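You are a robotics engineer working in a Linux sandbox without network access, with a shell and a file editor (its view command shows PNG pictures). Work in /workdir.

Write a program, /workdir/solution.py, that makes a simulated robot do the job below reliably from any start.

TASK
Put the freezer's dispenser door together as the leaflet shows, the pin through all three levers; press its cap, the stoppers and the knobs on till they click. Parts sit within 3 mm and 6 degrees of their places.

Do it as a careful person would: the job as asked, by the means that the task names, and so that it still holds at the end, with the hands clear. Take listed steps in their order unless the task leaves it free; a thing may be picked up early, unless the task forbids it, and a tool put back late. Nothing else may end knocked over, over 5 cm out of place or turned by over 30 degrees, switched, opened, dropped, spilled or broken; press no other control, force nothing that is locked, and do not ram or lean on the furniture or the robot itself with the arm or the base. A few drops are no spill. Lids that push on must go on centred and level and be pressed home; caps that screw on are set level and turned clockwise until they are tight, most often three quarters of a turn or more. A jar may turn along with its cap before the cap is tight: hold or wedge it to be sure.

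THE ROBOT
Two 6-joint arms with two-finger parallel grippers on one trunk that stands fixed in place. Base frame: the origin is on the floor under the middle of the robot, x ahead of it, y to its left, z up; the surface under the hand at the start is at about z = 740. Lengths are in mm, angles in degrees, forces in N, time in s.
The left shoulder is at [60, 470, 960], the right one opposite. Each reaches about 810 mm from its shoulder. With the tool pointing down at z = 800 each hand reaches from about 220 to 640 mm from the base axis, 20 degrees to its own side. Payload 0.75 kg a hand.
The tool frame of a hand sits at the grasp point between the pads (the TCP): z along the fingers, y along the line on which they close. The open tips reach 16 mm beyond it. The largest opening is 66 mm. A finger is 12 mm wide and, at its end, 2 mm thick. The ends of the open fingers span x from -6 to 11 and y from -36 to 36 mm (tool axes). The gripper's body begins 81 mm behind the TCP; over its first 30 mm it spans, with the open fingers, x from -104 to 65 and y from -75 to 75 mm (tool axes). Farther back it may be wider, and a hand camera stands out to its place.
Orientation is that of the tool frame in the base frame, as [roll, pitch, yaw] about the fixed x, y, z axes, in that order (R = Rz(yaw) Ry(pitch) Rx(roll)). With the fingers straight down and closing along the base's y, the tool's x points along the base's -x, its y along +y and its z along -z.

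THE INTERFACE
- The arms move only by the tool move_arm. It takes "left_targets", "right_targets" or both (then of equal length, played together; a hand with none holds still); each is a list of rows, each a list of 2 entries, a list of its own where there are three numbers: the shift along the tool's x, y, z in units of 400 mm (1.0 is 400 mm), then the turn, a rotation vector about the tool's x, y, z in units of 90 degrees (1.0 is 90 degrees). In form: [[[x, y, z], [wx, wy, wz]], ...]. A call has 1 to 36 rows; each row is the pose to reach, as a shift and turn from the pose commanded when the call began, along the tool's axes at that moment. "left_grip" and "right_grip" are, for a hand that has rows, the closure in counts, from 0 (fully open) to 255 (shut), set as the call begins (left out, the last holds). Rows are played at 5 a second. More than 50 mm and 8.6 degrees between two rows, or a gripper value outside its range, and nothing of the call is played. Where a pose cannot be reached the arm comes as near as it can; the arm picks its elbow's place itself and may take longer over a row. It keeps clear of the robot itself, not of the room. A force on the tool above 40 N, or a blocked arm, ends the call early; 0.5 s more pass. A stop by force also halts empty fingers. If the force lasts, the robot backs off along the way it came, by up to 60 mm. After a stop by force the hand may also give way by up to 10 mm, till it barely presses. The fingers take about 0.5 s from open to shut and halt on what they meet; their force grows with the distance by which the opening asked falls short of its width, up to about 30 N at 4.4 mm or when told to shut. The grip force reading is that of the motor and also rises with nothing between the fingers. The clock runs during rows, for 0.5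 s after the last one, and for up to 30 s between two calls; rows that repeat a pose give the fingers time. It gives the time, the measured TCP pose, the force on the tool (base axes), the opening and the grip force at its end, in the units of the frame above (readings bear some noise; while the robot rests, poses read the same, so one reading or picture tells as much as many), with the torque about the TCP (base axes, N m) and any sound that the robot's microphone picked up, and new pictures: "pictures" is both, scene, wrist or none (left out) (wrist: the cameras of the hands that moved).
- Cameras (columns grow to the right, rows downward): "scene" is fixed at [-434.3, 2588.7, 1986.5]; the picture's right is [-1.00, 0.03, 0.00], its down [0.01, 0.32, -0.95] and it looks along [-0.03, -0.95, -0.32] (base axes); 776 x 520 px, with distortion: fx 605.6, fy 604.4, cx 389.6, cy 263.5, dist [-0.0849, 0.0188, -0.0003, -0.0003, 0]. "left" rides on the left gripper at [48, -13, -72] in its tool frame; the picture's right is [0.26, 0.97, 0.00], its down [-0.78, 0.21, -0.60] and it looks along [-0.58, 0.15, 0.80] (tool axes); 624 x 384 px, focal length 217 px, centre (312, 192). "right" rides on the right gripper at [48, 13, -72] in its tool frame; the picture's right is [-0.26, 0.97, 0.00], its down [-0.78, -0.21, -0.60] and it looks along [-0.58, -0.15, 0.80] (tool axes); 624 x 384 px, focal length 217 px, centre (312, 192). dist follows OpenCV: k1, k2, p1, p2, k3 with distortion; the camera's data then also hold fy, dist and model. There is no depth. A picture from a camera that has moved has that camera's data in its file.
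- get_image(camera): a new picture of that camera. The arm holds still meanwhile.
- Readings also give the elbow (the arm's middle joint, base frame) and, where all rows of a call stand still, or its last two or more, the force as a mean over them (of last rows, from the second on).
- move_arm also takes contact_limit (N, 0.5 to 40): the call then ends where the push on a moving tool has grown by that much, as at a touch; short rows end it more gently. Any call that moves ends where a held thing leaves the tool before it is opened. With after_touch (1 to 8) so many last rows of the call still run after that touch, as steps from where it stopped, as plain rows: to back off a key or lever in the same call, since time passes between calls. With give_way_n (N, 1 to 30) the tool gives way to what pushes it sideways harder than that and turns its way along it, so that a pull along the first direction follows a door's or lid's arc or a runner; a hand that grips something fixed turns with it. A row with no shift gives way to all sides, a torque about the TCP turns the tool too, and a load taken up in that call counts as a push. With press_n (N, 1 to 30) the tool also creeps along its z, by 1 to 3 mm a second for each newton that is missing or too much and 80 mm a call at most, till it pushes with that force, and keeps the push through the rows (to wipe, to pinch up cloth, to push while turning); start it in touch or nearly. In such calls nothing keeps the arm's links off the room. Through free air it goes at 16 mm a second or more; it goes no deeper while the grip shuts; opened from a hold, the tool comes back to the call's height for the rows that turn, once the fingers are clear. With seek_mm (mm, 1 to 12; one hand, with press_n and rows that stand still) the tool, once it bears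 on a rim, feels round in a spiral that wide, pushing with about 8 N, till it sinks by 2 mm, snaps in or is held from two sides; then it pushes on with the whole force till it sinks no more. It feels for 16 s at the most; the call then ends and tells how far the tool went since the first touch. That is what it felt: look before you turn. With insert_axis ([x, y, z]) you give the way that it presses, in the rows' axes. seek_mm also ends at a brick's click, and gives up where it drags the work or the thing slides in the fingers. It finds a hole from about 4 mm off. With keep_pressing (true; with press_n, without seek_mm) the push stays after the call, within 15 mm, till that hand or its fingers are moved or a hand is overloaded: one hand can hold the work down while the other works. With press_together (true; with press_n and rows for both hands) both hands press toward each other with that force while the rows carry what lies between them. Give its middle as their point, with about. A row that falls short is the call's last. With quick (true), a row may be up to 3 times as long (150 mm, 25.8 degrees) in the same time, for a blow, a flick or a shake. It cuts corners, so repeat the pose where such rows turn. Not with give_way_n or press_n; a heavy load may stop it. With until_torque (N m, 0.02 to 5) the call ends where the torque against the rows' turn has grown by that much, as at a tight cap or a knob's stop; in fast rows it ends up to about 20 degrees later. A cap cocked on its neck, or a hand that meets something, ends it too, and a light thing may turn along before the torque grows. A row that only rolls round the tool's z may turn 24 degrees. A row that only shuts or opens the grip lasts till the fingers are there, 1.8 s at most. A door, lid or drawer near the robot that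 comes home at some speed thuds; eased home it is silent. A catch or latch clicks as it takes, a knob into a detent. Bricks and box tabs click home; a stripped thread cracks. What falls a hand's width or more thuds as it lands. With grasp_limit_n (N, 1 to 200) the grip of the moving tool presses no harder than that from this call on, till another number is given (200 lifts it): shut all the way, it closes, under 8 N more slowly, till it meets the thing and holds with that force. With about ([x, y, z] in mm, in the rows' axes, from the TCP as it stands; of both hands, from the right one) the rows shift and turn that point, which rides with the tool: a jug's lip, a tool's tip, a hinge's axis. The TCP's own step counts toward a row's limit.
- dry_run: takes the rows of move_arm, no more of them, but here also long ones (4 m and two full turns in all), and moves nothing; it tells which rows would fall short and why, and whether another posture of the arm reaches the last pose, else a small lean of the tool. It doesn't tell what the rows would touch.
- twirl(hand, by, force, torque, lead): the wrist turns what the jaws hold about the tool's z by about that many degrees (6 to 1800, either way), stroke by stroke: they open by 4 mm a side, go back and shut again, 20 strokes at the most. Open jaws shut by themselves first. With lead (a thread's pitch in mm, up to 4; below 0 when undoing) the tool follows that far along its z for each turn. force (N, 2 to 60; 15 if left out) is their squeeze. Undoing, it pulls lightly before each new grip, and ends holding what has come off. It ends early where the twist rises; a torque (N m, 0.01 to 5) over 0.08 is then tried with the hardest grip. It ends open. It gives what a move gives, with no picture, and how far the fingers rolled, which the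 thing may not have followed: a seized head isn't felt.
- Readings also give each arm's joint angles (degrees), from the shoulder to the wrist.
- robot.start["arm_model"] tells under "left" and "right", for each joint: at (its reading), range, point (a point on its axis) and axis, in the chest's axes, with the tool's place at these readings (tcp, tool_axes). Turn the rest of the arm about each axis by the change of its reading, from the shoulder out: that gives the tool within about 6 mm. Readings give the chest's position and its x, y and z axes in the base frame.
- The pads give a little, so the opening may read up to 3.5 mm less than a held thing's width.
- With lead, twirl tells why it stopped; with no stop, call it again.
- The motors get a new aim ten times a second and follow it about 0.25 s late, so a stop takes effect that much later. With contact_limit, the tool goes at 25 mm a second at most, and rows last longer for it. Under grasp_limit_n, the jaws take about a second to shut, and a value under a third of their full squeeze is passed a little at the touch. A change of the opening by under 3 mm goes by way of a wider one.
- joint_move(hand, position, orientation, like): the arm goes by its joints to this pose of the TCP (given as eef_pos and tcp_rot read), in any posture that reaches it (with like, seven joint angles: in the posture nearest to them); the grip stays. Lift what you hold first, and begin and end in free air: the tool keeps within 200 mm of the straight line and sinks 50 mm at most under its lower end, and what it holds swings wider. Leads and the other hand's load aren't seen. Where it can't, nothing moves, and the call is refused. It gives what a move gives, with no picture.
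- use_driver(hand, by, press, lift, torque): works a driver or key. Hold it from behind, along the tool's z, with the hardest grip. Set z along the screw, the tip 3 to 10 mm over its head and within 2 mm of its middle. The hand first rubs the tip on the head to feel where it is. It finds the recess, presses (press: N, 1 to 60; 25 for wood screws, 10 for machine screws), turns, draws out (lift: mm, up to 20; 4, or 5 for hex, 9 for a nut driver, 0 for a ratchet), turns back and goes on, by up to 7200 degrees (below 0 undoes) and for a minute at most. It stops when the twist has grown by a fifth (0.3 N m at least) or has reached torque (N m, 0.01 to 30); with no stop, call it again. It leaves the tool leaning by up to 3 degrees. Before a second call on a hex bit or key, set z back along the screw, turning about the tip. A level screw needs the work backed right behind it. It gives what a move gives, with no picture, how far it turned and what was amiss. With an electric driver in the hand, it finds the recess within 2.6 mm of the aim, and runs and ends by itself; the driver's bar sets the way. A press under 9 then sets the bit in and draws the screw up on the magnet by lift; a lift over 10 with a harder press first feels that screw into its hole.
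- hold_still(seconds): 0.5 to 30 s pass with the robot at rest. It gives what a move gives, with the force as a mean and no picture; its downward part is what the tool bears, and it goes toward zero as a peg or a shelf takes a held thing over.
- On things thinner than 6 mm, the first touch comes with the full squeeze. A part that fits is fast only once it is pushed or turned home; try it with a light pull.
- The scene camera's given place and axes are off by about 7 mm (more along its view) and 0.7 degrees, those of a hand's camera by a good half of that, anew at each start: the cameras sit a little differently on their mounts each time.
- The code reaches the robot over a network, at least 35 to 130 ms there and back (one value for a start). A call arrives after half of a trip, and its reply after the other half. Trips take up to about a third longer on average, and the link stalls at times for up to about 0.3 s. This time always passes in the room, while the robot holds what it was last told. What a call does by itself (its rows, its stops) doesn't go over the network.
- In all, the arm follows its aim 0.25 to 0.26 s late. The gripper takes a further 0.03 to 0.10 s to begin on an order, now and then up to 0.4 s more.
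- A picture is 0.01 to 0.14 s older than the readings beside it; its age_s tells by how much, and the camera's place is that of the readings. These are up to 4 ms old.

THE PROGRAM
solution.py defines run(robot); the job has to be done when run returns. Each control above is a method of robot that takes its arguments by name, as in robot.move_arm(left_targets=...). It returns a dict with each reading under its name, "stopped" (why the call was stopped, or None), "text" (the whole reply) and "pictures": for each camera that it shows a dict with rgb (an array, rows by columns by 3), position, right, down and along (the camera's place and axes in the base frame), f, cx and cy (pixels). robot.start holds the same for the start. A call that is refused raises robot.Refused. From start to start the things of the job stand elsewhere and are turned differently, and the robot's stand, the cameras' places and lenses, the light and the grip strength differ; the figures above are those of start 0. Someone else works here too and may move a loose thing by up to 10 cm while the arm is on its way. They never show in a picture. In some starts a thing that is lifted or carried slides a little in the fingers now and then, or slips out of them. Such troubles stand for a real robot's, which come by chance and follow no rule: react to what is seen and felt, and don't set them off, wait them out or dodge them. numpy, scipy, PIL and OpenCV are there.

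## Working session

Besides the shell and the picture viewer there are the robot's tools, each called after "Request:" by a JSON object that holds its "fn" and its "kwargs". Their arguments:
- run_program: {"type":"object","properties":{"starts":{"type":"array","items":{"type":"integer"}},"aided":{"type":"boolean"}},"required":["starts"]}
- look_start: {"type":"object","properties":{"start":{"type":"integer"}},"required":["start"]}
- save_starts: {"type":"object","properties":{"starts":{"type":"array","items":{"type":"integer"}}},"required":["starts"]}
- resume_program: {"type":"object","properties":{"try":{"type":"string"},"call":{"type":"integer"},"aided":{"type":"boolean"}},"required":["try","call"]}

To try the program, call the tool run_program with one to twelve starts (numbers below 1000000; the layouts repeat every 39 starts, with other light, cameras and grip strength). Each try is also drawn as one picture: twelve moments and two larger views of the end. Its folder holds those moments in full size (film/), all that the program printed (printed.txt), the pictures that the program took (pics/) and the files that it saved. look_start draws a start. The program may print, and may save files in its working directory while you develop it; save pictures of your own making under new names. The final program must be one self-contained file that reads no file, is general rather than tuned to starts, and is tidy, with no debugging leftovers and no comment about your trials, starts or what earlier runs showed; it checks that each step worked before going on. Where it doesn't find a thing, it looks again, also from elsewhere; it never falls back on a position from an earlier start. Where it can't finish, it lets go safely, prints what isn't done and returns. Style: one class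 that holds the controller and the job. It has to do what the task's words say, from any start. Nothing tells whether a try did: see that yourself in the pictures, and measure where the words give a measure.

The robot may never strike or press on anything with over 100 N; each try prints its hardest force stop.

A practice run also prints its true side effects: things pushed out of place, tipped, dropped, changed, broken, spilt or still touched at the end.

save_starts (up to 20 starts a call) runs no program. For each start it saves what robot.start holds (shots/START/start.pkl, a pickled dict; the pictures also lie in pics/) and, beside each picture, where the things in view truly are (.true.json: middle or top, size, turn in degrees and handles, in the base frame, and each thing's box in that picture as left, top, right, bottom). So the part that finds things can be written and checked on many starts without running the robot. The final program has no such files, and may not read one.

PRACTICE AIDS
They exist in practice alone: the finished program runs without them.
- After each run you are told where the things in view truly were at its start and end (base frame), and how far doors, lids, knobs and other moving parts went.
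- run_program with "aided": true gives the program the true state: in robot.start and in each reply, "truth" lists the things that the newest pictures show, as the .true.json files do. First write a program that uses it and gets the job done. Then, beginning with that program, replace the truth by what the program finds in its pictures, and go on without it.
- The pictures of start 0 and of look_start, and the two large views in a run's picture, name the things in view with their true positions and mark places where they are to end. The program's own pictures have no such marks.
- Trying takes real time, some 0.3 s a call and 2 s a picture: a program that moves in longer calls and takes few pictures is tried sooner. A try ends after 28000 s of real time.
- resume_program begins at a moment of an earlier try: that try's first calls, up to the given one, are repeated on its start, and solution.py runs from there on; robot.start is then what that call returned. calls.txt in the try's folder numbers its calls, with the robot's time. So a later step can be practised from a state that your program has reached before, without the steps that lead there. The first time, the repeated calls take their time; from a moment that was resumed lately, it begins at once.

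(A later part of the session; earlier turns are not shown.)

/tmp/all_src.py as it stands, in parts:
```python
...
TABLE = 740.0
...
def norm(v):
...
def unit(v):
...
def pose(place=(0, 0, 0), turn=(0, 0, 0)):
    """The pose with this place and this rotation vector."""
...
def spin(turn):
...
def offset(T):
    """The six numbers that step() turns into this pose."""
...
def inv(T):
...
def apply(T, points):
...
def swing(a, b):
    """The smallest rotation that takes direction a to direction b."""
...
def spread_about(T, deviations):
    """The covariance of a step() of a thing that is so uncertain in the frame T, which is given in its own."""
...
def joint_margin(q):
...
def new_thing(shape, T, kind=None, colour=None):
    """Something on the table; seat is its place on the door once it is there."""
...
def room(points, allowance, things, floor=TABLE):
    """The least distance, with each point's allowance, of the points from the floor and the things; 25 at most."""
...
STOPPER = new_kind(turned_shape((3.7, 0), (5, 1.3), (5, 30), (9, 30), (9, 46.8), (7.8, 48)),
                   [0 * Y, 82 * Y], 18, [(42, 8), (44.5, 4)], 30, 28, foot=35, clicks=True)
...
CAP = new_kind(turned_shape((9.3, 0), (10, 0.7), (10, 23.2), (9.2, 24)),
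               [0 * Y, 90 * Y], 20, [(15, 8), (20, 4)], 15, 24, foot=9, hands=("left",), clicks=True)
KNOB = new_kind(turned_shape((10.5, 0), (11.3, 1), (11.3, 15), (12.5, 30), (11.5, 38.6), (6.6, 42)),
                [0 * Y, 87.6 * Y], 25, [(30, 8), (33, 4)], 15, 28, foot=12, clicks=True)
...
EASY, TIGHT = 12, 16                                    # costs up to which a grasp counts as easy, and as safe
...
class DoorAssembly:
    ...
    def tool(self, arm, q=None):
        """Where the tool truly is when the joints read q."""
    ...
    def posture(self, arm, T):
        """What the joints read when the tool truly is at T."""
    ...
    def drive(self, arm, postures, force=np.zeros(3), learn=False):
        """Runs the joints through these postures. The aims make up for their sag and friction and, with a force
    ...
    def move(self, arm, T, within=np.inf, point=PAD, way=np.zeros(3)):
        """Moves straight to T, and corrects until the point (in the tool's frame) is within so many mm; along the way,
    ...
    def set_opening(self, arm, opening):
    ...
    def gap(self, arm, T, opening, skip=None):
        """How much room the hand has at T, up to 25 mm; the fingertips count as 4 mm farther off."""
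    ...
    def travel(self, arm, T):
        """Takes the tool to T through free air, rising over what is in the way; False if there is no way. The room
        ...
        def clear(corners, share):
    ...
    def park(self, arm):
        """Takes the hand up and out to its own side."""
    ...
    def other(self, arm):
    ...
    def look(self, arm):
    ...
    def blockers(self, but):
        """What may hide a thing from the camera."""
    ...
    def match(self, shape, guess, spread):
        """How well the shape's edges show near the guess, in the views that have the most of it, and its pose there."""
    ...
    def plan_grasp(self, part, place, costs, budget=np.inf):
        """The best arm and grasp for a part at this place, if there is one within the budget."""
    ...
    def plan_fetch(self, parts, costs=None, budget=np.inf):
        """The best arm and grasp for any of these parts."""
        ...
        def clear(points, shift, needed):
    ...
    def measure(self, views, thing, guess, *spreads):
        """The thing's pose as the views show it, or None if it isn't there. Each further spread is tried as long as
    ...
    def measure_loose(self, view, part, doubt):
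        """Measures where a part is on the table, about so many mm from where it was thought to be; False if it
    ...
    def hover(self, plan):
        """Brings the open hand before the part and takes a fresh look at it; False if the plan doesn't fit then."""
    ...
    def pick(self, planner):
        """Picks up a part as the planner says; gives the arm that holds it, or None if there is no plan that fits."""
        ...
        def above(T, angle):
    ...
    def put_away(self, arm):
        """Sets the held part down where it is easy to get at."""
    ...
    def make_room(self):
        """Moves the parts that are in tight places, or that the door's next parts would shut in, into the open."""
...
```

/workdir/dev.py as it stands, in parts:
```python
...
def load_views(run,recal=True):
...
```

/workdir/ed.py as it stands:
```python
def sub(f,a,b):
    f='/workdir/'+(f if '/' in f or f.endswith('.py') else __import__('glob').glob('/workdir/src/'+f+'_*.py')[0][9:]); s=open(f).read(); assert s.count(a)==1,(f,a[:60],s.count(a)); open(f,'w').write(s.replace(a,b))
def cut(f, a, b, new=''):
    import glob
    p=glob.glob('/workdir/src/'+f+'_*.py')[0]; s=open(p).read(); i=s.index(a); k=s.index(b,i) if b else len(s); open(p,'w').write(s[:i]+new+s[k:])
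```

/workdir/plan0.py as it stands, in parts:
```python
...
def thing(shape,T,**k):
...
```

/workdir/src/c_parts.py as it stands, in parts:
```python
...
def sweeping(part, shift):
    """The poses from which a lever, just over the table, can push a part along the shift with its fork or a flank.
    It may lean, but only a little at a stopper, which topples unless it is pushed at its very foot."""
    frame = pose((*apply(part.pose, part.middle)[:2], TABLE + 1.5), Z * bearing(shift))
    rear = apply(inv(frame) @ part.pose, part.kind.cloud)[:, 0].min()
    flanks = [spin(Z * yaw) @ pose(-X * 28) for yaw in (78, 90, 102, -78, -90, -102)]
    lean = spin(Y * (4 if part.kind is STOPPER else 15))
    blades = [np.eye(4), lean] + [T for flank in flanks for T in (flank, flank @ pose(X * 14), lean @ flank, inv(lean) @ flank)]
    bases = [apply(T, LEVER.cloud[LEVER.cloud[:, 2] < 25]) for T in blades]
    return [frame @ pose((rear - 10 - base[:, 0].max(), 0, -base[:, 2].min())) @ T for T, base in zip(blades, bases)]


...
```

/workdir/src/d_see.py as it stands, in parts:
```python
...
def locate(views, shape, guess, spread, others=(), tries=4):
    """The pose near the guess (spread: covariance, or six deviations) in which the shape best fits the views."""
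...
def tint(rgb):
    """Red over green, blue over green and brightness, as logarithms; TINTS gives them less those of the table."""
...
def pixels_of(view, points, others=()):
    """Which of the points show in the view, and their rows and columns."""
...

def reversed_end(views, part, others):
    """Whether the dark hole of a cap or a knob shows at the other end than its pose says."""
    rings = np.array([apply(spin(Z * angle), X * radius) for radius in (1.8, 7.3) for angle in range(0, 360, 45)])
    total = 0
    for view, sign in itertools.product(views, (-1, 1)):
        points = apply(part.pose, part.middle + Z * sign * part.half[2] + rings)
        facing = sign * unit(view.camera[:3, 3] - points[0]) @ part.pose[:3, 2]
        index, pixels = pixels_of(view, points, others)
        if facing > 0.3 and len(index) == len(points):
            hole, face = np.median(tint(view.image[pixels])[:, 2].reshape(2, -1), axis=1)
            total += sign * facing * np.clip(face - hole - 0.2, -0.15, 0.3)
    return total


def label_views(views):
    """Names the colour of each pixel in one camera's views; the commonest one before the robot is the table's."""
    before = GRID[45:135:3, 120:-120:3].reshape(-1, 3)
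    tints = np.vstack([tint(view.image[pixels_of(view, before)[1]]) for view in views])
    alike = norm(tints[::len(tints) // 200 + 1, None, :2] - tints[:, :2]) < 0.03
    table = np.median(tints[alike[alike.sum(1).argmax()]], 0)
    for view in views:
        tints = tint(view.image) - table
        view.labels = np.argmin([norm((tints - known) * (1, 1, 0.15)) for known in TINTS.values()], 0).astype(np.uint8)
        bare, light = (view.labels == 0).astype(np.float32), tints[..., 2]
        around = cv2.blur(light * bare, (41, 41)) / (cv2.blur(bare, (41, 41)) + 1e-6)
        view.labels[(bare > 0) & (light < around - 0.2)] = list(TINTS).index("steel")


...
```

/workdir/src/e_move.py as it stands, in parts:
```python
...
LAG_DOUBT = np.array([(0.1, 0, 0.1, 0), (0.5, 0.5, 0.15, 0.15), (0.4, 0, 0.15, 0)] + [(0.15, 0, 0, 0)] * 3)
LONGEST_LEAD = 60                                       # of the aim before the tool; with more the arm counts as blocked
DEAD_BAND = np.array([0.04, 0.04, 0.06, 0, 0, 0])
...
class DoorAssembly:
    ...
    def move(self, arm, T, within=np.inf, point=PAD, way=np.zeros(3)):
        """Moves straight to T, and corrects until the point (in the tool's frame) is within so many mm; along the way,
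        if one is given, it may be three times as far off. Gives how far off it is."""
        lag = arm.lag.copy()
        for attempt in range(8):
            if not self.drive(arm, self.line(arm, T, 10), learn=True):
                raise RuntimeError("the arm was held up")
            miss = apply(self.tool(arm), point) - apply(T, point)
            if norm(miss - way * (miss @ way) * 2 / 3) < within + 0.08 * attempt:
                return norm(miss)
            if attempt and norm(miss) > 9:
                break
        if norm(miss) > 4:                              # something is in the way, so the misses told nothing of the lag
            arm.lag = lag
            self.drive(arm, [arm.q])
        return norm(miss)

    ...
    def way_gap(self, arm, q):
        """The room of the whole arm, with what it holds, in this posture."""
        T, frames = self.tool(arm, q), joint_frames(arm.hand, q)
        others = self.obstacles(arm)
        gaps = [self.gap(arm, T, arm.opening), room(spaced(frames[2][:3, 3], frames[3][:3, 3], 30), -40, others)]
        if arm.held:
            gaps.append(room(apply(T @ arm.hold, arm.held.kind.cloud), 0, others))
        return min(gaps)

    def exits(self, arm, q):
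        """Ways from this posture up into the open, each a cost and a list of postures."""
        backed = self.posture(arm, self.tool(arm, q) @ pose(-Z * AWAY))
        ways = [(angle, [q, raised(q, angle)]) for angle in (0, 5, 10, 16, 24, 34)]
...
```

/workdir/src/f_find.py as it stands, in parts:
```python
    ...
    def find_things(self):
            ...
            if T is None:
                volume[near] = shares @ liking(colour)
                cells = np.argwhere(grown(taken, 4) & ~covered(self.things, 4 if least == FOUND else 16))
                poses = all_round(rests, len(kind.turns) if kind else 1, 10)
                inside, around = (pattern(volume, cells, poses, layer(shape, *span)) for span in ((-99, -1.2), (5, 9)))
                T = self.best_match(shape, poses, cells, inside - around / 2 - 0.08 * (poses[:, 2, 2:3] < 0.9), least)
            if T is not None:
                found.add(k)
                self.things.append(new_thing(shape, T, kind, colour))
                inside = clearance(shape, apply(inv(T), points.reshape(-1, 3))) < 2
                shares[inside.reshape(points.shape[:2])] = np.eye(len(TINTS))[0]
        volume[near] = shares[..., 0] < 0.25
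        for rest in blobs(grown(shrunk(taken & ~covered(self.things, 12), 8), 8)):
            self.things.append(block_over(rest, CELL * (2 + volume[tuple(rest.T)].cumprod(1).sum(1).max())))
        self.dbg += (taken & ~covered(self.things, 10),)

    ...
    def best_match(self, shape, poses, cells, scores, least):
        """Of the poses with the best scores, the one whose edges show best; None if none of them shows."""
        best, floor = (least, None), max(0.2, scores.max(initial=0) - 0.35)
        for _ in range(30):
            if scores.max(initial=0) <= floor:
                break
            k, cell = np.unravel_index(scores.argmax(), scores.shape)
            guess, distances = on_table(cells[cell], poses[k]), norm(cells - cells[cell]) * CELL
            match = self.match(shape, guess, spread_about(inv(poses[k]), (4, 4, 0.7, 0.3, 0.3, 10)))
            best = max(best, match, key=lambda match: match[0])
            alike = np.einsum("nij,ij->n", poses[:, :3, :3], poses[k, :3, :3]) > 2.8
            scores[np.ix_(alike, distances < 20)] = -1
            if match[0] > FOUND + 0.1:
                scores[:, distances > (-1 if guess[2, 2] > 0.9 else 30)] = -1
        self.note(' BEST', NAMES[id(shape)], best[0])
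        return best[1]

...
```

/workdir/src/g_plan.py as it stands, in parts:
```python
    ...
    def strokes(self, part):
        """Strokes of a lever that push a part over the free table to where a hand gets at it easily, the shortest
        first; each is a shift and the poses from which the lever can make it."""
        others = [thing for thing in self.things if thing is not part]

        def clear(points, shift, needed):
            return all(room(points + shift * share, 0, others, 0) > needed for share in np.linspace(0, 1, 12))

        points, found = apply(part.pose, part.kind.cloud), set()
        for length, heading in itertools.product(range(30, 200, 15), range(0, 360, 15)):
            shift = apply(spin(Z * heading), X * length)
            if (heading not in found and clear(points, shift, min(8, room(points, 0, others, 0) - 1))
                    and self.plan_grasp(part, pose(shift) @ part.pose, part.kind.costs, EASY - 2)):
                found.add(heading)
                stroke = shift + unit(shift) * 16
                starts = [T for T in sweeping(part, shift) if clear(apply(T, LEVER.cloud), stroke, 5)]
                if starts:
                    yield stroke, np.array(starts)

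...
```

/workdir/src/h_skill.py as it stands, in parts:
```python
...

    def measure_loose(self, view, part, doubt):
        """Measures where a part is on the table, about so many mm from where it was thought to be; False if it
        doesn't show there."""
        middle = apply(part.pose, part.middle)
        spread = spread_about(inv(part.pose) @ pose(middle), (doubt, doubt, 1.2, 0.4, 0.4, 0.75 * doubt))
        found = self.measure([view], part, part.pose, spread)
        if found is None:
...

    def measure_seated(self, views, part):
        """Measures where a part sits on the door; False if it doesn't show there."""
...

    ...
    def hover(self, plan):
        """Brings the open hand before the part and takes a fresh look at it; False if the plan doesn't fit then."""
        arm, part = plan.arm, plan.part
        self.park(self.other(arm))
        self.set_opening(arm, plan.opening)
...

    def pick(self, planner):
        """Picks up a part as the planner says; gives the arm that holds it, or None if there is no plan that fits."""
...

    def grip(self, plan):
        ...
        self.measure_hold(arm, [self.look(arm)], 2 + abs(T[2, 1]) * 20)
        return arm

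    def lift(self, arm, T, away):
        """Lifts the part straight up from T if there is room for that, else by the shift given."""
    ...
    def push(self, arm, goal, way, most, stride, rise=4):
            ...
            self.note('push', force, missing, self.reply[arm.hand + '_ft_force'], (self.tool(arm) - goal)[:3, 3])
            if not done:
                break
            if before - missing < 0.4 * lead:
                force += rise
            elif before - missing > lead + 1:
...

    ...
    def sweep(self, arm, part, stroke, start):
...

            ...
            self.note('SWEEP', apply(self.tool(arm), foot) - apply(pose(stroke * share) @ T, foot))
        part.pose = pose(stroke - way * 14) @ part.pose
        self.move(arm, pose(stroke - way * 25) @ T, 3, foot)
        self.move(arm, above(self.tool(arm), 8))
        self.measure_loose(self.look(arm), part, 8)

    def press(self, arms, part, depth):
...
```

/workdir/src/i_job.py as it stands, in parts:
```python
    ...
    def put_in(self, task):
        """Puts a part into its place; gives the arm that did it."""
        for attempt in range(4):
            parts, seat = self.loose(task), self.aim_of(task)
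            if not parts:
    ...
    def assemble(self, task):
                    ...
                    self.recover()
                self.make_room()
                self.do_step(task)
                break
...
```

```bash
cd /workdir && cat fake.py sw.py cv.py cv2_.py; grep -n "FOUND\|RECOVER\|PLAN\|RELAY\|STROKE" runs/027_start104/notes.txt | cut -c1-220 | head -90
```

```text
# offline control-flow test with an ideal kinematic robot
from dev import *
exec(open('tails/base.py').read())
A=pickle.load(open('allp.pkl','rb')); LAG*=0; LAG_DOUBT*=0
class Fake:
    Refused=KeyError
    def __init__(s,S): s.start=S; s.T={h:read_pose(S,h) for h in HANDS}; s.w={h:66. for h in HANDS}; s.t=0; s.worst=(99,)
    def reply(s,**k):
        r=dict(stopped=None,text='',time=s.t,**k)
        for h in HANDS: r.update({h+'_eef_pos':s.T[h][:3,3],h+'_tcp_rot':Rotation.from_matrix(s.T[h][:3,:3]).as_euler('xyz',degrees=True),h+'_grip_width':s.w[h],h+'_ft_force':0,h+'_joint angles':0})
        return r
    def joint_move(s,**k): return s.reply()
    def move_arm(s,**k):
        for h in HANDS:
            if h+'_targets' in k:
                T0=s.T[h]; arm=s.job.arms[HANDS.index(h)]
                for r in k[h+'_targets']:
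                    s.T[h]=T0@step((np.array(r)*[[400],[90]]).ravel()); s.t+=.2; m=joint_margin(inverse(h,s.T[h]))
                    if m<s.worst[0]: s.worst=(round(m,1),s.job.robot.n)
                s.t+=.6
            if h+'_grip' in k:
                w=66-k[h+'_grip']*66/255; pad=apply(s.T[h],PAD)[None]
                near=[p for p in s.job.things if p.kind and p.seat is None and clearance(p.shape,apply(inv(p.pose),pad))[0]<7]
                s.w[h]=max(w,near[0].kind.width-1.3) if near and w<1 else w
        return s.reply()
class Off(Dev):
    def look(s,arm): s.robot.n+=1; s.pics.append(0); return Record(arm=arm)
    def sight_door(s,v): return True
    def measure(s,views,thing,guess,*spreads): return guess
    def look_over_table(s): pass
    def push(s,arm,goal,way,most,stride,rise=4): s.drive(arm,s.line(arm,goal,10)); return 0
    def face(s,*a):
        r=super().face(*a)
        if not r: s.note('NOFACE')
        return r
    def travel(s,arm,T):
        r=super().travel(arm,T)
        if not r and os.environ.get('DBG'):
            a,b=arm.q,s.posture(arm,T); print('   NOWAY',arm.hand,s.tool(arm)[:3,3]-s.door.pose[:3,3],T[:3,3]-s.door.pose[:3,3],a.round(),b.round(),'gaps %.1f %.1f'%(s.way_gap(arm,a),s.way_gap(arm,b)))
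            for up in (10,24):
                c=[a,raised(a,up),raised(b,up),b]; print('     ',up,[round(min(s.way_gap(arm,q) for q in joint_line(arm.hand,x,y,14) or [x]),1) for x,y in zip(c,c[1:])])
        return r
import os
BY={v:k for k,v in NAMES.items()}; SH={id(x):x for x in (LEAFLET_FOOT,HOLDER,CRADLE,LEAFLET,DOOR)}; KI={NAMES[id(k.shape)]:k for k in (VALVE,STOPPER,LEVER,PIN,CAP,KNOB)}
def setup_true(n):
    S=pickle.load(open('shots/%d/start.pkl'%n,'rb')); F=Fake(S); j=F.job=Off(F); T=A[n]; j.robot.truth=[list(T.values()) if isinstance(T,dict) else T]
    true_fixtures(j); c=j.door.pose[:3,3]
    try: true_leaflet(j)
    except IndexError: j.things.append(new_thing(LEAFLET,pose((c[0]+200,c[1],TABLE),Y*27)))
    true_parts(j); P=GRID[::6,::6].reshape(-1,3)-Z*CELL; j.spots=P[(P[:,0]>230)&(P[:,0]<c[0]+180)&(abs(P[:,1]-c[1])<480)]
    return F,j
def setup(st):
    if st[0]=='t': return setup_true(int(st[1:]))
    S=pickle.load(open('shots/%d/start.pkl'%(int(st.split('start')[-1])%39),'rb')); F=Fake(S); j=F.job=Off(F); M=pickle.load(open(glob.glob('maps/*%s.pkl'%st)[0],'rb'))
    j.things=[new_thing(KI[n].shape if n in KI else sh or SH[BY[n]],T,KI.get(n),c if n in KI else None) for n,sh,T,c in M['things']]; j.door=j.things[0]; j.spots=M['spots']
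    for a,m in zip(j.arms,M['mounts']): a.mount=m
    return F,j
for st in sys.argv[1:] if __name__=='__main__' else ():
    F,j=setup(st)
    t0=time.time(); rep=[]
    for task in j.steps:
        n=len(j.notes)
        if not j.loose(task): task.part=new_thing(task.kind.shape,j.seat_of(task),task.kind,task.colour); task.part.seat=task.seat; j.things.append(task.part); rep.append('-'); continue
        try: j.make_room(); j.do_step(task); bad=''
        except RuntimeError as e:
            bad='!'+str(e)[:22]+str((j.loose(task)[0].pose-j.door.pose)[:2,3].round()); p=(j.holder() and j.holder().held) or task.part or j.loose(task)[0]; task.part=p; p.seat=task.seat; p.pose=j.seat_of(task)
            for arm in j.arms: arm.held=None; arm.stays=False
        L=[l.split() for l in j.notes[n:]]; rep.append(task.name.split()[-1][0]+'>'.join(l[2][0]*(l[2]!=task.colour)+l[3][0].upper()+'%.0f'%float(l[4])+'(%s)'%l[l.index('gap')+1]*(float(l[l.index('gap')+1])<6) for l in L if l[1]=='PLAN')+'?'*sum(l[1]=='NOFACE' for l in L)+bad)
    print(st,*rep,'margin',*F.worst,'%.0fs'%(time.time()-t0),flush=True)
# sw.py MAP: offline make_room test
from fake import *
for st in sys.argv[1:]:
    F,j=setup(st); t0=time.time(); note=j.note
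    j.note=lambda *a:(note(*a),a[0] in('STROKE','PLAN','RELAY') and print('  %3.0f'%(time.time()-t0),j.notes[-1][:150],flush=True))
    print(st,j.door.pose[:2,3].round())
    try: j.make_room()
    except RuntimeError as e: print('ERR',e)
    print('left',[(NAMES[id(t.shape)],(t.pose-j.door.pose)[:2,3].round()) for t in j.things if t.kind and j.cramped(t)],F.worst,'%.0fs'%(time.time()-t0))
# cv.py RUN x y z [n]: crops round a point from the best views
from dev import *
L,V=load_views(glob.glob('runs/*'+sys.argv[1])[0]); P=np.array(list(map(float,sys.argv[2:5]))); ims=[]; half=float(sys.argv[6]) if len(sys.argv)>6 else 70
for v in sorted(V,key=lambda v:norm(v.camera[:3,3]-P)):
    l=apply(inv(v.camera),P[None])
    if uncovered(v,l)[0]:
        c=project(v,l)[0]; r=v.f*half/l[0,2]; M=np.array([[-r/160,0,c[0]+r],[0,-r/160,c[1]+r]])
        ims.append(label(cv2.warpAffine(v.rgb[:,:,::-1].copy(),M,(320,320),flags=cv2.WARP_INVERSE_MAP|cv2.INTER_CUBIC),'%d %s %d'%(v.n,v.hand,norm(l[0]))))
tile(ims[:int(sys.argv[5]) if len(sys.argv)>5 else 8],4)
# cv2_.py RUN x y z FROM TO [n half]: crops round a point from the best views between two calls
from dev import *
L,V=load_views(glob.glob('runs/*'+sys.argv[1])[0]); P=np.array(list(map(float,sys.argv[2:5]))); a,b=map(int,sys.argv[5:7]); ims=[]; half=float(sys.argv[8]) if len(sys.argv)>8 else 70
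for v in sorted([v for v in V if a<=v.n<=b],key=lambda v:norm(v.camera[:3,3]-P)):
    l=apply(inv(v.camera),P[None])
    if uncovered(v,l)[0]:
        c=project(v,l)[0]; r=v.f*half/l[0,2]; M=np.array([[-r/160,0,c[0]+r],[0,-r/160,c[1]+r]])
        ims.append(label(cv2.warpAffine(v.rgb[:,:,::-1].copy(),M,(320,320),flags=cv2.WARP_INVERSE_MAP|cv2.INTER_CUBIC),'%d %s %d'%(v.n,v.hand,norm(l[0]))))
tile(ims[:int(sys.argv[7]) if len(sys.argv)>7 else 8],4)
print([t for T in L['truth'][-30:] for t in T or () if norm(t['centre']-P)<60][-1:])
71:[53] FOUND door(516,-46) leaf(740,40) foot(740,40) bloc(798,-624) hold(544,-305) crad(394,-282) valv(674,283) valv(409,59) valv(418,137) stop(346,-121) stop(598,26) pin(393,-175) cap(476,196) knob(628,-108) knob(647,-
72:[53] STROKE [ 0. 46.  0.] 11 14.74
73:[53] PLAN steel left 15.41 [606.8 238.1] tilt 50.1 lean 0.07 head -74.7 gap 25 [-9.1 33.3 28.9]
84:[85] RELAY [665.7 466.9 739.6] up 1.0
89:[97] STROKE [-23.  -39.8   0. ] 10 7.84
90:[97] PLAN steel right 14.14 [354.8 223. ] tilt 50.12 lean 0.05 head 68.41 gap 25 [-12.7 -32.1  28.9]
101:[122] RELAY [ 614.  -256.   739.6] up 1.0
106:[131] STROKE [ 38.  -65.8   0. ] 26 11.66
107:[131] PLAN steel right 12.0 [ 614. -256.] tilt 40.0 lean 0.0 head -8.0 gap 25 [-28.6   4.   34.5]
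120:[155] RELAY [ 663.2 -285.7  739.6] up 1.0
124:[163] PLAN white left 1.18 [673.6 282.8] tilt 30.15 lean -0.05 head -16.01 gap 25 [-21.7   6.3  38.9]
148:[198] PLAN blue right 0.37 [409.   58.7] tilt 20.08 lean -0.08 head 55.96 gap 25 [ -8.7 -12.8  42.3]
174:[243] PLAN white right 2.56 [418.3 136.8] tilt 40.07 lean -0.03 head 56.0 gap 25 [-16.2 -24.   34.4]
201:[276] PLAN red left 3.49 [ 345.7 -121.4] tilt 30.01 lean 0.05 head -63.99 gap 25 [-9.9 20.2 39. ]
223:[305] PLAN red left 19.14 [597.9  58.1] tilt 39.97 lean 0.01 head -72.0 gap 4.98 [-8.9 27.5 34.5]
225:[308] PLAN red left 25.46 [596.1  47.9] tilt 39.93 lean 0.02 head -80.0 gap 2.87 [-5.  28.4 34.5]
228:[315] RECOVER
320:[349] FOUND door(516,-46) leaf(740,44) foot(740,44) bloc(784,-622) hold(544,-305) crad(394,-282) stop(596,50) pin(393,-175) cap(476,196) knob(615,-139) knob(674,-102) knob(612,-392) leve(378,409) leve(668,468) leve(6
321:[349] STROKE [ 0. 46.  0.] 11 10.13
322:[349] PLAN steel left 10.57 [668.4 467.9] tilt 40.03 lean 0.12 head -64.49 gap 25 [-12.5  26.1  34.5]
333:[379] RELAY [ 377.7 -133.1  739.6] up 1.0
339:[389] PLAN red left 11.85 [595.7  82. ] tilt 29.99 lean 0.02 head -56.0 gap 11.43 [-12.6  18.6  39. ]
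342:[398] RECOVER
402:[431] FOUND door(516,-46) leaf(740,36) foot(740,36) bloc(784,-624) hold(544,-305) crad(394,-282) stop(593,74) pin(393,-175) cap(476,196) knob(615,-139) knob(674,-103) knob(611,-392U) leve(378,408) leve(376,-133) leve
403:[431] PLAN red left 17.01 [592.7  73.7] tilt 50.03 lean 0.01 head -88.0 gap 11.14 [-1.2 34.5 28.9]
407:[440] RELAY [364. -40. 740.] up 1.0
411:[449] PLAN red right 1.9 [364. -40.] tilt 10.0 lean 0.0 head 56.0 gap 25 [-4.4 -6.5 44.3]
429:[481] PLAN steel left 0.63 [378.1 408.3] tilt 19.89 lean -0.01 head -54.9 gap 25 [-8.8 12.5 42.3]
452:[515] PLAN steel right 0.56 [ 666.1 -285. ] tilt 19.98 lean -0.12 head 23.97 gap 25 [-14.1  -6.2  42.3]
477:[549] PLAN steel right 0.83 [ 375.9 -132.9] tilt 9.81 lean 0.21 head -79.74 gap 25 [-1.5  7.5 44.3]
501:[581] PLAN steel right 4.35 [ 393.1 -175.1] tilt 19.72 lean -0.01 head -89.24 gap 10.82 [  0.2 -15.2  42.4]
549:[648] PLAN green left 3.18 [476.1 195.8] tilt 20.0 lean 0.0 head -32.0 gap 9.41 [-13.1   8.2  42.3]
579:[691] PLAN cream right 5.37 [ 614.9 -138.6] tilt 50.03 lean -0.01 head 79.96 gap 9.3 [ -6.  -34.   28.9]
599:[718] PLAN pink right 7.44 [ 674.4 -102.5] tilt 39.99 lean 0.01 head 32.48 gap 7.01 [ 0.  0. 45.]
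620:[741] PLAN brown right 15.68 [ 611.  -391.5] tilt 40.04 lean -0.05 head 110.16 gap 11.81 [-10.3  27.1  34.5]
625:[758] RELAY [ 460. -424.  782.] up -1.0
629:[766] PLAN brown right 15.39 [ 460. -424.] tilt 40.0 lean -0.0 head 8.0 gap 23.76 [28.6  4.  34.5]
633:[777] RELAY [ 549.5 -588.   750.9] up 0.0
637:[786] PLAN brown right 8.16 [ 549.5 -588. ] tilt 37.6 lean -0.0 head 72.0 gap 5.92 [ 8.5 26.1 35.7]
693:[850] RECOVER
744:[904] RECOVER
779:[943] RELAY [ 580. -544.  740.] up 1.0
783:[952] PLAN brown right 0.01 [ 580. -544.] tilt 10.0 lean 0.0 head 8.0 gap 15.84 [-7.7 -1.1 44.3]
799:[977] RECOVER
856:[1048] RECOVER
911:[1109] RECOVER
962:[1186] RELAY [364.  32. 740.] up 1.0
```

```bash
cd /workdir && cat > hc.py <<'EOF'
# hole check offline: for each view showing a loose knob/cap by truth, the evidence per view
from dev import *
import os
KI={'lever knob':KNOB,'pin cap':CAP}
for run in sys.argv[1:]:
    L,V=load_views(glob.glob('runs/*'+run)[0]); res={}
    V=V[:24] if not os.environ.get('ALL') else V
    for v in V:
        for t in v.truth or ():
            k=KI.get(t['name'])
            if k is None or t['centre'][2]>790 or t.get('tilt',0)>20 and t.get('tilt',0)<160: continue
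            p=new_thing(k.shape,pose((*t['centre'][:2],TABLE)),k)
            fit=locate([v],k.shape,p.pose,(3,3,1.2,.3,.3,.1),(),2)
            if fit.score<.3: continue
            p.pose=fit.pose
            r=reversed_end([v],p,[])
            if r: res.setdefault((t['name'][-4:],round(t['centre'][0]/10),round(t['centre'][1]/10),t.get('tilt',0)//30),[]).append((int(norm(v.camera[:3,3]-p.pose[:3,3])),round(r,2)))
    print(run)
    for k,x in res.items(): print('  ',k,' '.join('%d:%.2f'%y for y in sorted(x)))
EOF
export OMP_NUM_THREADS=1; python hc.py 027_start104 027_start97 027_start55 027_start57; grep -h TUMBLED runs/025*/notes.txt | cut -c1-100
```

```text
027_start104
   ('knob', 63, -11, 0) 268:-0.10 309:-0.12 327:-0.08 357:-0.12 390:-0.11 424:-0.10 543:-0.08 571:-0.08
   (' cap', 48, 19, 0) 340:-0.08 350:-0.14 403:-0.09 427:-0.10
   ('knob', 65, -5, 0) 296:-0.09 306:-0.09 331:-0.11 353:-0.09 372:-0.12 404:-0.11 450:-0.10
   ('knob', 61, -40, 0) 341:-0.10 407:-0.02 461:-0.02 482:0.01 493:-0.04 500:0.05 530:0.02 559:-0.04
027_start97
   (' cap', 38, 10, 0) 339:-0.14 375:-0.13 408:-0.12 423:-0.07 467:-0.10 487:-0.10
   ('knob', 65, -6, 0) 293:-0.09 333:-0.08 361:-0.09 371:-0.12 410:-0.11 426:-0.10 445:-0.10 499:-0.09 511:-0.08 676:-0.06
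   ('knob', 68, -17, 0) 298:-0.09 343:-0.11 365:-0.09 367:-0.07 389:-0.08 390:-0.11 478:-0.09 481:-0.09 578:-0.08
   ('knob', 57, -46, 0) 352:-0.13 462:-0.04 492:0.04 505:-0.02 523:-0.04
027_start55
   ('knob', 44, -38, 0) 339:-0.14 353:-0.07 379:-0.07 388:-0.12 388:-0.12 396:-0.08 422:-0.11 564:0.05 698:-0.06
   (' cap', 27, -17, 0) 332:-0.15 423:-0.11 478:-0.10
   ('knob', 39, -54, 0) 382:-0.12 416:-0.11 525:-0.06
   ('knob', 57, -28, 0) 317:-0.12 323:-0.15 326:0.08 373:-0.02 393:-0.01 398:-0.05 484:0.04
027_start57
   (' cap', 54, 8, 0) 321:-0.14 350:-0.08 374:-0.08 383:-0.12 394:-0.12 413:-0.09 454:-0.10 470:-0.06 533:-0.09 534:-0.09
   ('knob', 62, -13, 0) 306:-0.09 332:-0.08 350:-0.13 353:-0.08 371:-0.09 382:-0.12 415:-0.11 468:-0.09 519:-0.09 563:-0.08 615:-0.07
   ('knob', 61, -46, 0) 355:-0.13 484:-0.09 494:-0.09 502:-0.05 524:-0.05 533:-0.05 533:-0.05
   ('knob', 41, -43, 0) 333:-0.04 368:-0.09 388:-0.07 410:-0.05 425:-0.09 432:-0.03
[100] TUMBLED cream [ 391.  -448.   750.9] [1. 0. 0.]
[142] TUMBLED red [ 388. -544.  788.] [ 0.  0. -1.]
[169] TUMBLED white [791.  526.9 752.6] [-1.   0.2  0. ]
[96] TUMBLED cream [ 367.  -496.   750.9] [1. 0. 0.]
[141] TUMBLED red [ 316. -568.  788.] [ 0.  0. -1.]
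[177] TUMBLED white [268. 488. 828.] [ 0.  0. -1.]
[119] TUMBLED cream [ 412. -544.  782.] [ 0.  0. -1.]
[147] TUMBLED red [ 558.5 -112.4  744.5] [-0.1 -1.   0.1]
[188] TUMBLED white [268. 416. 828.] [ 0.  0. -1.]
[213] TUMBLED steel [430.6 280.2 782.9] [-0.5 -0.8 -0.4]
```

```bash
cd /workdir && cat > hc2.py <<'EOF'
# hc2.py RUN kind x y FROM TO: hole evidence for an assumed upright part
from dev import *
L,V=load_views(glob.glob('runs/*'+sys.argv[1])[0]); k=globals()[sys.argv[2]]; x,y,a,b=map(float,sys.argv[3:7]); out=[]
for v in V:
    if not a<=v.n<=b: continue
    p=new_thing(k.shape,pose((x,y,TABLE)),k); fit=locate([v],k.shape,p.pose,(4,4,1.2,.3,.3,.1),(),4); p.pose=fit.pose
    if fit.seen>5: out.append('%d %d s%.2f r%.2f |'%(v.n,norm(v.camera[:3,3]-p.pose[:3,3]),fit.score,reversed_end([v],p,[])))
print(*out)
EOF
export OMP_NUM_THREADS=1; python hc2.py 027_start104 KNOB 580 -544 940 960; python hc2.py 027_start104 KNOB 611 -392 315 745;  grep -l "TUMBLED cream \[ 412" runs/025*/notes.txt; python hc2.py 025_start91 KNOB 412 -544 119 400;python hc2.py 025_start86 KNOB 412 -544 119 400; grep -h FOUND runs/025*/notes.txt | cut -c1-420
```

```text
946 114 s0.22 r0.00 | 955 161 s0.52 r0.24 |
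325 787 s0.53 r0.00 | 337 496 s0.62 r0.03 | 341 534 s0.64 r-0.03 | 343 407 s0.62 r-0.02 | 345 339 s0.63 r-0.12 | 347 462 s0.65 r-0.03 | 362 535 s0.52 r0.00 | 379 556 s0.51 r0.00 | 408 787 s0.53 r0.00 | 419 497 s0.62 r0.02 | 423 536 s0.64 r-0.03 | 425 408 s0.62 r-0.04 | 427 339 s0.62 r-0.10 | 429 463 s0.65 r-0.02 | 435 606 s0.43 r0.00 | 443 492 s0.40 r0.00 | 527 495 s0.64 r0.00 | 533 487 s0.63 r0.04 | 545 459 s0.64 r0.01 | 549 488 s0.64 r0.05 | 591 283 s0.07 r0.00 | 595 500 s0.47 r-0.05 | 601 499 s0.46 r-0.05 | 660 661 s0.14 r0.00 | 671 584 s0.26 r0.00 | 675 574 s0.26 r0.00 | 691 598 s0.34 r0.00 | 744 164 s0.54 r-0.14 |
runs/025_start91/notes.txt
121 137 s0.42 r0.00 | 124 140 s0.35 r0.00 | 128 326 s0.39 r0.00 | 137 339 s0.43 r0.00 | 234 383 s0.56 r0.24 | 236 430 s0.53 r0.07 | 240 386 s0.50 r0.24 | 251 886 s0.34 r0.00 | 253 756 s0.41 r-0.04 | 266 340 s0.60 r0.27 |
119 300 s0.02 r0.00 | 126 311 s0.05 r-0.07 | 130 266 s0.03 r-0.07 | 212 834 s0.00 r0.00 | 224 383 s0.00 r-0.12 | 226 426 s0.00 r-0.11 | 230 385 s0.04 r-0.12 |
[53] FOUND door(425,2) leaf(652,44) foot(652,44) bloc(730,-580) hold(452,-258) crad(302,-233) valv(274,240) valv(503,14) valv(293,298) stop(361,-288) stop(592,-166) pin(301,-126) cap(540,142) knob(532,-412) knob(530,-64) knob(528,-245) leve(347,223) leve(322,-76) leve(295,91)
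[227] FOUND door(425,2) leaf(652,44) foot(652,44) bloc(728,-582) hold(451,-258) crad(302,-234) valv(293,298) valv(503,14) valv(792,526L) stop(592,-166) stop(389,-546U) pin(302,-126) cap(580,175) knob(392,-458L) knob(530,-64) knob(527,-245) leve(322,-76) leve(377,552) leve(294,91)
[53] FOUND door(472,-100) leaf(680,-196) foot(680,-196) bloc(764,-682) hold(497,-360) crad(346,-336) valv(290,192) valv(508,97) valv(484,220) stop(578,-121) stop(580,-17) pin(347,-227) cap(308,50) knob(602,-216) knob(396,-399) knob(435,-325) leve(411,148) leve(316,-50) leve(583,219)
[187] FOUND door(472,-100) leaf(680,-196) foot(680,-196) bloc(750,-684) hold(497,-360) crad(348,-337) valv(292,193) valv(508,97) valv(486,220) stop(580,-18) stop(316,-567U) pin(347,-229) cap(652,392) knob(369,-496L) knob(396,-399) knob(435,-325) leve(411,148) leve(316,-50) leve(583,218)
[239] FOUND door(472,-100) leaf(680,-196) foot(680,-196) bloc(750,-680) hold(497,-360) crad(348,-336) valv(292,194) valv(508,97) valv(485,220) stop(580,-18) stop(316,-567U) pin(347,-228) cap(652,392) knob(369,-496L) knob(396,-399) knob(435,-325) leve(377,424) leve(584,218) leve(316,-50)
[53] FOUND door(418,55) leaf(604,92) foot(604,92) bloc(740,-528) hold(446,-205) crad(297,-183) valv(236,312) valv(345,312) valv(249,30) stop(504,-128) stop(384,-304) pin(295,-75) cap(506,140) knob(448,-337) knob(529,-30) knob(513,-173) leve(597,411) leve(304,230) leve(420,233) bloc(197,434)
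[115] FOUND door(418,55) leaf(604,92) foot(604,92) bloc(726,-528) hold(446,-205) crad(297,-184) valv(237,312) valv(345,312) valv(249,30) stop(384,-305) stop(504,-130) pin(296,-75) cap(653,536) knob(494,-388) knob(529,-30) knob(512,-173) leve(598,411) leve(304,230) leve(420,233)
[236] FOUND door(418,55) leaf(604,92) foot(604,92) bloc(726,-528) hold(446,-205) crad(297,-184) valv(249,30) valv(345,312) valv(268,488U) stop(505,-130) stop(268,-439L) pin(295,-76) cap(652,536) knob(494,-388) knob(529,-30) knob(512,-173) leve(396,475) leve(420,233) leve(304,230)
[53] FOUND door(423,-50) leaf(644,-176) foot(644,-176) bloc(722,-634) hold(448,-311) crad(298,-286) valv(537,172) valv(473,389) valv(648,169) stop(352,-268) stop(601,-367) pin(299,-178) cap(539,-62) knob(578,-190) knob(542,91) knob(455,-429) leve(457,209) leve(324,334) leve(611,255)
[246] FOUND door(423,-50) leaf(644,-172) foot(644,-172) bloc(722,-634) hold(448,-311) crad(298,-285) valv(268,415U) valv(473,389) valv(648,170) stop(601,-367) stop(558,-114L) pin(298,-178) cap(315,151) knob(412,-545U) knob(542,91) knob(456,-429) leve(324,334) leve(611,255) bloc(408,236)
[280] FOUND door(423,-50) leaf(644,-168) foot(644,-168) bloc(720,-636) hold(448,-310) crad(298,-285) valv(268,415U) valv(473,389) valv(648,169) stop(601,-366) stop(558,-114L) pin(298,-178) cap(315,152) knob(412,-545U) knob(542,91) knob(456,-429) leve(324,334) leve(611,255) bloc(410,240)
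```

```bash
cd /workdir && cat > /tmp/e1.py <<'EOF'
from ed import sub, cut
cut('d','def reversed_end','def label_views','''def righted(views, part, others):
    """The part's pose, turned end for end if it is a cap or a knob whose dark hole shows at the other end."""
    rings = np.array([apply(spin(Z * angle), X * radius) for radius in (1.8, 7.3) for angle in range(0, 360, 45)])
    middle, against = apply(part.pose, part.middle), 0
    for view, sign in itertools.product(views, (-1, 1)) if part.kind is CAP or part.kind is KNOB else ():
        points = apply(part.pose, part.middle + Z * sign * part.half[2] + rings)
        facing = sign * unit(view.camera[:3, 3] - points[0]) @ part.pose[:3, 2]
        index, pixels = pixels_of(view, points, others)
        if facing > 0.3 and len(index) == len(points):
            hole, face = np.median(tint(view.image[pixels])[:, 2].reshape(2, -1), axis=1)
            against += sign * facing * np.clip(face - hole - 0.2, -0.15, 0.3)
    axis = X if abs(part.pose[2, 2]) > 0.9 else Z
    return pose(middle, axis * 180 * (against > 0.07)) @ pose(-middle) @ part.pose


''')
sub('f','''                self.things.append(new_thing(shape, T, kind, colour))
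''','''                thing = new_thing(shape, T, kind, colour)
                thing.pose = righted(self.views, thing, self.things)
                self.things.append(thing)
''')
sub('f','''            best = max(best, match, key=lambda match: match[0])
''','''            best = max(best, (match[0] - 0.05 * (guess[2, 2] < -0.9), match[1]), key=lambda match: match[0])
''')
cut('h','    def measure_loose','    def measure_seated','''    def measure_loose(self, view, part):
        """Measures where a part is on the table; False if it doesn't show near where it was thought to be."""
        middle = apply(part.pose, part.middle)
        spreads = [spread_about(inv(part.pose) @ pose(middle), (doubt, doubt, 1.2, 0.4, 0.4, 0.75 * doubt)) for doubt in (4, 10)]
        found = self.measure([view], part, part.pose, *spreads)
        if found is None:
            return False
        if len(part.kind.turns) > 1:
            found = pose(apply(found, part.middle)) @ swing(part.pose[:3, 2], found[:3, 2]) @ pose(-middle) @ part.pose
        part.pose = found
        part.pose = righted([view], part, self.blockers(part))
        return True

''')
cut('h','        arm, part = plan.arm, plan.part\n        self.park','    def pick(','''        arm, part, planned = plan.arm, plan.part, plan.part.pose @ plan.grasp
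        needed = np.clip(self.gap(arm, planned, plan.opening, part) - 1.5, 1, 6)
        self.park(self.other(arm))
        self.set_opening(arm, plan.opening)
        arm.shunned.append(planned)
        if not self.travel(arm, pose(plan.away) @ planned):
            return False
        arm.shunned.pop()
        if not self.measure_loose(self.look(arm), part):
            raise RuntimeError("the part isn't where it was")
        T = part.pose @ plan.grasp
        return (norm(offset(inv(planned) @ T)[3:]) < 25 and joint_margin(self.posture(arm, T)) > 0.6
                and self.gap(arm, T, plan.opening, part) > needed)

''')
sub('h','''        part.pose = pose(stroke - way * 14) @ part.pose
''','''        part.pose = pose(stroke - way * 16) @ part.pose
''')
sub('h','''        self.move(arm, above(self.tool(arm), 8))
        self.measure_loose(self.look(arm), part, 8)
''','''        self.move(arm, above(self.tool(arm), 8))
''')
sub('i','''                if arm.held:
                    self.put_away(arm)
        return stroke is not None
''','''                if arm.held:
                    self.put_away(arm)
            plan = self.plan_fetch([part])
            if plan:
                self.hover(plan)
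        return stroke is not None
''')
sub('g','''            shift = apply(spin(Z * heading), X * length)
            if (heading not in found and clear(points, shift, min(8, room(points, 0, others, 0) - 1))
''','''            shift, stroke = apply(spin(Z * heading), (X * length, X * (length + 22)))
            if (heading not in found and clear(points, (shift + stroke) / 2, min(8, room(points, 0, others, 0) - 1))
''')
sub('g','''                stroke = shift + unit(shift) * 16
''','')
sub('c','''    """The poses from which a lever, just over the table, can push a part along the shift with its fork or a flank.
    It may lean, but only a little at a stopper, which topples unless it is pushed at its very foot."""''','''    """The poses from which a lever, just over the table, can push a part along the shift with its fork or a flank.
    A stopper slips into the fork, and topples unless it is pushed at its very foot, so the lever leans less there."""''')
sub('c','''    blades = [np.eye(4), lean] + [T for flank in flanks for T in (flank, flank @ pose(X * 14), lean @ flank, inv(lean) @ flank)]
''','''    blades = [T for flank in flanks for T in (flank, flank @ pose(X * 14), lean @ flank, inv(lean) @ flank)]
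    blades += [np.eye(4), lean] * (part.kind is not STOPPER)
''')
sub('e','''        lag = arm.lag.copy()
        for attempt in range(8):''','''        lag, miss = arm.lag.copy(), np.zeros(3)
        for attempt in range(8):''')
sub('e','''            miss = apply(self.tool(arm), point) - apply(T, point)
''','''            before, miss = miss, apply(self.tool(arm), point) - apply(T, point)
''')
sub('e','''            if attempt and norm(miss) > 9:
''','''            if norm(miss) > 6 and norm(miss - before) < 3:
''')
sub('e','LONGEST_LEAD = 60 ','LONGEST_LEAD = 52 ')
sub('h','''            if not done:
                break
            if before''','''            if not done:
                self.drive(arm, [arm.q], way * max(0, force - rise))
                break
            if before''')
sub('i','''        for attempt in range(4):
            parts, seat''','''        for attempt in range(3):
            parts, seat''')
sub('i','''                return arm
        raise RuntimeError("the part doesn't go in")''','''                return arm
        self.put_away(arm)
        raise RuntimeError("the part doesn't go in")''')
sub('i','''                self.make_room()
                self.do_step''','''                if attempt < 4:
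                    self.make_room()
                self.do_step''')
EOF
PYTHONPATH=$PYTHONPATH:/workdir python /tmp/e1.py && export OMP_NUM_THREADS=1 && python sw.py start26 start19 start28 start5; grep -n "push\|heard\|block" runs/027_start97/notes.txt | sed -n '1,200p' | grep -n "" | sed -n '60,62p'; ls maps
```

```text
start26 [516. -45.]
   10 [0] STROKE [ 0. 52.  0.] 9 13.36
   18 [0] PLAN steel left 14.14 [606.5 239. ] tilt 50.07 lean 0.0 head -58.04 gap 25 [-18.3  29.3  28.9]
   21 [20] RELAY [599.7 213.3 739.6] up 1.0
   22 [27] PLAN red left 6.61 [597.7  62.6] tilt 29.98 lean 0.02 head -72.0 gap 7.15 [-7.  21.4 39. ]
   35 [30] STROKE [-36.8 -36.8   0. ] 11 8.29
   45 [30] PLAN steel left 17.29 [599.7 213.3] tilt 10.0 lean 0.0 head -24.0 gap 25 [-7.1  3.2 44.3]
   46 [38] RELAY [351.3  -7.8 739.6] up 1.0
   47 [45] PLAN steel right 8.86 [351.3  -7.8] tilt 40.0 lean 0.0 head 144.0 gap 19.81 [ 23.4 -17.   34.5]
   51 [65] RELAY [ 677.5 -317.9  739.6] up 1.0
   51 [72] PLAN cream right 13.43 [ 602.6 -133. ] tilt 40.09 lean 0.03 head 91.69 gap 3.19 [  0.9 -29.   34.4]
60:273:[341] push 0 1.82 [-6.8, 8.2, -2.3] [-1.8  0.3 -0. ]
61:274:[342] push 0 0.13 [-6.6, 8.1, -1.6] [-0.1  0.4 -0.4]
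62:275:[343] push 0 38.47 [-7.8, 8.9, -2.0] [-38.5  -0.8  -0.9]
016_start0.pkl
019_start40.pkl
019_start42.pkl
019_start43.pkl
019_start52.pkl
019_start62.pkl
019_start66.pkl
019_start72.pkl
019_start75.pkl
021_start15.pkl
021_start19.pkl
021_start26.pkl
021_start28.pkl
021_start34.pkl
021_start35.pkl
021_start5.pklTraceback (most recent call last):
  File "/workdir/sw.py", line 7, in <module>
    try: j.make_room()
         ~~~~~~~~~~~^^
  File "/tmp/all_src.py", line 1821, in make_room
    elif not any(self.sweep_out(part) for part in parts):
             ~~~^^^^^^^^^^^^^^^^^^^^^^^^^^^^^^^^^^^^^^^^
  File "/tmp/all_src.py", line 1821, in <genexpr>
    elif not any(self.sweep_out(part) for part in parts):
                 ~~~~~~~~~~~~~~^^^^^^
  File "/tmp/all_src.py", line 1810, in sweep_out
    self.hover(plan)
    ~~~~~~~~~~^^^^^^
  File "<string>", line 42, in hover
  File "/tmp/all_src.py", line 1530, in hover
    if not self.measure_loose(self.look(arm), part):
           ~~~~~~~~~~~~~~~~~~^^^^^^^^^^^^^^^^^^^^^^
  File "/tmp/all_src.py", line 1499, in measure_loose
    part.pose = righted([view], part, self.blockers(part))
                ~~~~~~~^^^^^^^^^^^^^^^^^^^^^^^^^^^^^^^^^^^
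  File "/tmp/all_src.py", line 714, in righted
    facing = sign * unit(view.camera[:3, 3] - points[0]) @ part.pose[:3, 2]
                         ^^^^^^^^^^^
AttributeError: 'types.SimpleNamespace' object has no attribute 'camera'
```

```bash
cd /workdir && cat > /tmp/e2.py <<'EOF'
from ed import sub, cut
sub('h','stroke - way * 16) @ part.pose','stroke - way * 18) @ part.pose')
sub('g','''            shift, stroke = apply(spin(Z * heading), (X * length, X * (length + 22)))
            if (heading not in found and clear(points, (shift + stroke) / 2, min(8, room(points, 0, others, 0) - 1))
                    and self.plan_grasp(part, pose(shift) @ part.pose, part.kind.costs, EASY - 2)):
''','''            shift, farthest, stroke = apply(spin(Z * heading), np.outer(length + np.array([0, 9, 22]), X))
            if heading not in found and clear(points, farthest, min(8, room(points, 0, others, 0) - 1)) and all(
                    self.plan_grasp(part, pose(end) @ part.pose, part.kind.costs, EASY - 1) for end in (shift, farthest)):
''')
sub('fake.py','''import os
BY=''','''import os, dev
dev.righted=lambda views,part,others: part.pose
BY=''')
EOF
PYTHONPATH=$PYTHONPATH:/workdir python /tmp/e2.py && export OMP_NUM_THREADS=1 && (python sw.py start26 start19 > /tmp/o1 & python sw.py start28 start5 start15 > /tmp/o2; wait; cat /tmp/o1 /tmp/o2)
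```

```text
start26 [516. -45.]
   10 [0] STROKE [ 0. 52.  0.] 9 13.36
   18 [0] PLAN steel left 14.14 [606.5 239. ] tilt 50.07 lean 0.0 head -58.04 gap 25 [-18.3  29.3  28.9]
   21 [20] RELAY [599.7 213.3 739.6] up 1.0
   23 [27] PLAN red left 8.7 [597.7  60.6] tilt 29.98 lean 0.02 head -72.0 gap 5.71 [-7.  21.4 39. ]
   35 [30] STROKE [52.  0.  0.] 6 10.66
   44 [30] PLAN steel left 19.66 [599.7 213.3] tilt 10.0 lean 0.0 head -24.0 gap 25 [-7.1  3.2 44.3]
   44 [38] RELAY [351.3  -7.8 739.6] up 1.0
   45 [45] PLAN steel right 11.1 [351.3  -7.8] tilt 30.0 lean 0.0 head 136.0 gap 25 [ 16.2 -15.6  39. ]
   49 [65] RELAY [ 629.5 -317.9  739.6] up 1.0
   50 [72] PLAN cream right 15.23 [ 662.1 -107.5] tilt 50.07 lean 0.07 head 67.68 gap 4.08 [ 0.  0. 45.]
   52 [75] PLAN cream right 15.23 [ 662.1 -107.5] tilt 50.07 lean 0.07 head 67.68 gap 4.08 [ 0.  0. 45.]
   53 [82] RELAY [ 628. -496.  740.] up 1.0
   73 [89] STROKE [ 41. -71.   0.] 26 14.08
   87 [89] PLAN steel right 14.53 [ 629.5 -317.9] tilt 40.0 lean 0.0 head 80.0 gap 25 [ -5.  -28.5  34.5]
   90 [110] RELAY [ 687.2 -405.7  739.6] up 1.0
   91 [117] PLAN pink right 5.96 [679.1 -99.2] tilt 40.03 lean 0.02 head 31.36 gap 12.06 [-13.1  -8.   42.3]
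left [] (np.float64(1.2), 80) 93s
start19 [524. -98.]
   16 [0] STROKE [ 41. -71.   0.] 17 13.65
   28 [0] PLAN steel left 22.65 [525.5 242.6] tilt 9.97 lean 0.11 head -25.45 gap 20.09 [-7.1  3.3 44.3]
   29 [9] RELAY [335.7 162.7 739.6] up 1.0
   29 [16] PLAN steel right 13.65 [335.7 162.7] tilt 40.0 lean 0.0 head 64.0 gap 25 [-12.7 -26.   34.5]
   33 [38] RELAY [335.7 162.7 739.6] up 1.0
   33 [45] PLAN pink right 9.5 [ 687.5 -108.4] tilt 40.02 lean 0.03 head 29.87 gap 12.04 [ 0.  0. 45.]
left [] (np.float64(6.9), 46) 36s
start28 [523.  47.]
    7 [0] STROKE [-33.5 -58.    0. ] 21 30.42
   12 [0] STROKE [-17.3 -64.7   0. ] 24 26.83
   18 [0] STROKE [ -0. -67.   0.] 24 inf
   27 [0] STROKE [ 21.2 -79.2   0. ] 24 inf
   35 [0] STROKE [ 48.5 -84.    0. ] 9 inf
   40 [0] STROKE [ 63.5 110.    0. ] 14 inf
   44 [0] STROKE [ 32.9 122.7   0. ] 24 inf
   46 [0] STROKE [  0. 127.   0.] 24 inf
   52 [0] PLAN steel left 35.83 [507.3 310.7] tilt 10.1 lean 0.06 head -17.7 gap 25 [-7.5  2.4 44.3]
   52 [9] RELAY [341.5 -50.1 739.6] up 1.0
   53 [16] PLAN steel right 27.6 [341.5 -50.1] tilt 60.0 lean 0.0 head 144.0 gap 19.83 [ 31.5 -22.9  22.5]
   57 [37] RELAY [ 594.6 -386.4  739.6] up 1.0
   59 [45] PLAN red right 5.23 [628.2 -60. ] tilt 49.99 lean -0.04 head 64.0 gap 9.8 [-15.1 -31.   28.9]
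left [] (np.float64(2.0), 30) 61s
start5 [522.  54.]
   10 [0] STROKE [-13.5  50.2   0. ] 26 15.46
   17 [0] PLAN steel left 24.46 [414.8 473.2] tilt 10.1 lean 0.11 head 0.38 gap 25 [-7.9 -0.1 44.3]
   18 [9] RELAY [375.2 170.3 739.6] up 1.0
   19 [16] PLAN steel right 15.52 [375.2 170.3] tilt 50.0 lean 0.0 head 56.0 gap 25 [-19.3 -28.6  28.9]
   23 [36] RELAY [375.2 170.3 739.6] up 1.0
   24 [43] PLAN steel left 10.37 [637.3  62.2] tilt 40.16 lean 0.06 head -63.81 gap 10.83 [-12.8  26.   34.4]
left [] (np.float64(6.6), 33) 27s
start15 [517.  52.]
   12 [0] STROKE [ -0. -67.   0.] 17 19.59
   18 [0] STROKE [ 17.3 -64.7   0. ] 11 20.32
   24 [0] STROKE [ 44.5 166.1   0. ] 11 inf
   27 [0] STROKE [  0. 172.   0.] 17 inf
   35 [0] PLAN steel left 28.59 [482.  397.1] tilt 10.22 lean 0.12 head -9.61 gap 25 [-7.9  1.2 44.3]
   36 [9] RELAY [377.7 149.1 739.6] up 1.0
   37 [16] PLAN steel right 19.93 [377.7 149.1] tilt 50.0 lean 0.0 head 40.0 gap 25 [-26.4 -22.2  28.9]
   41 [37] RELAY [375.3 160.2 739.6] up 1.0
   41 [44] PLAN pink right 8.27 [610.8 -60.4] tilt 49.99 lean -0.03 head 78.93 gap 8.98 [ -6.6 -33.8  28.9]
left [] (np.float64(2.8), 30) 45s
```

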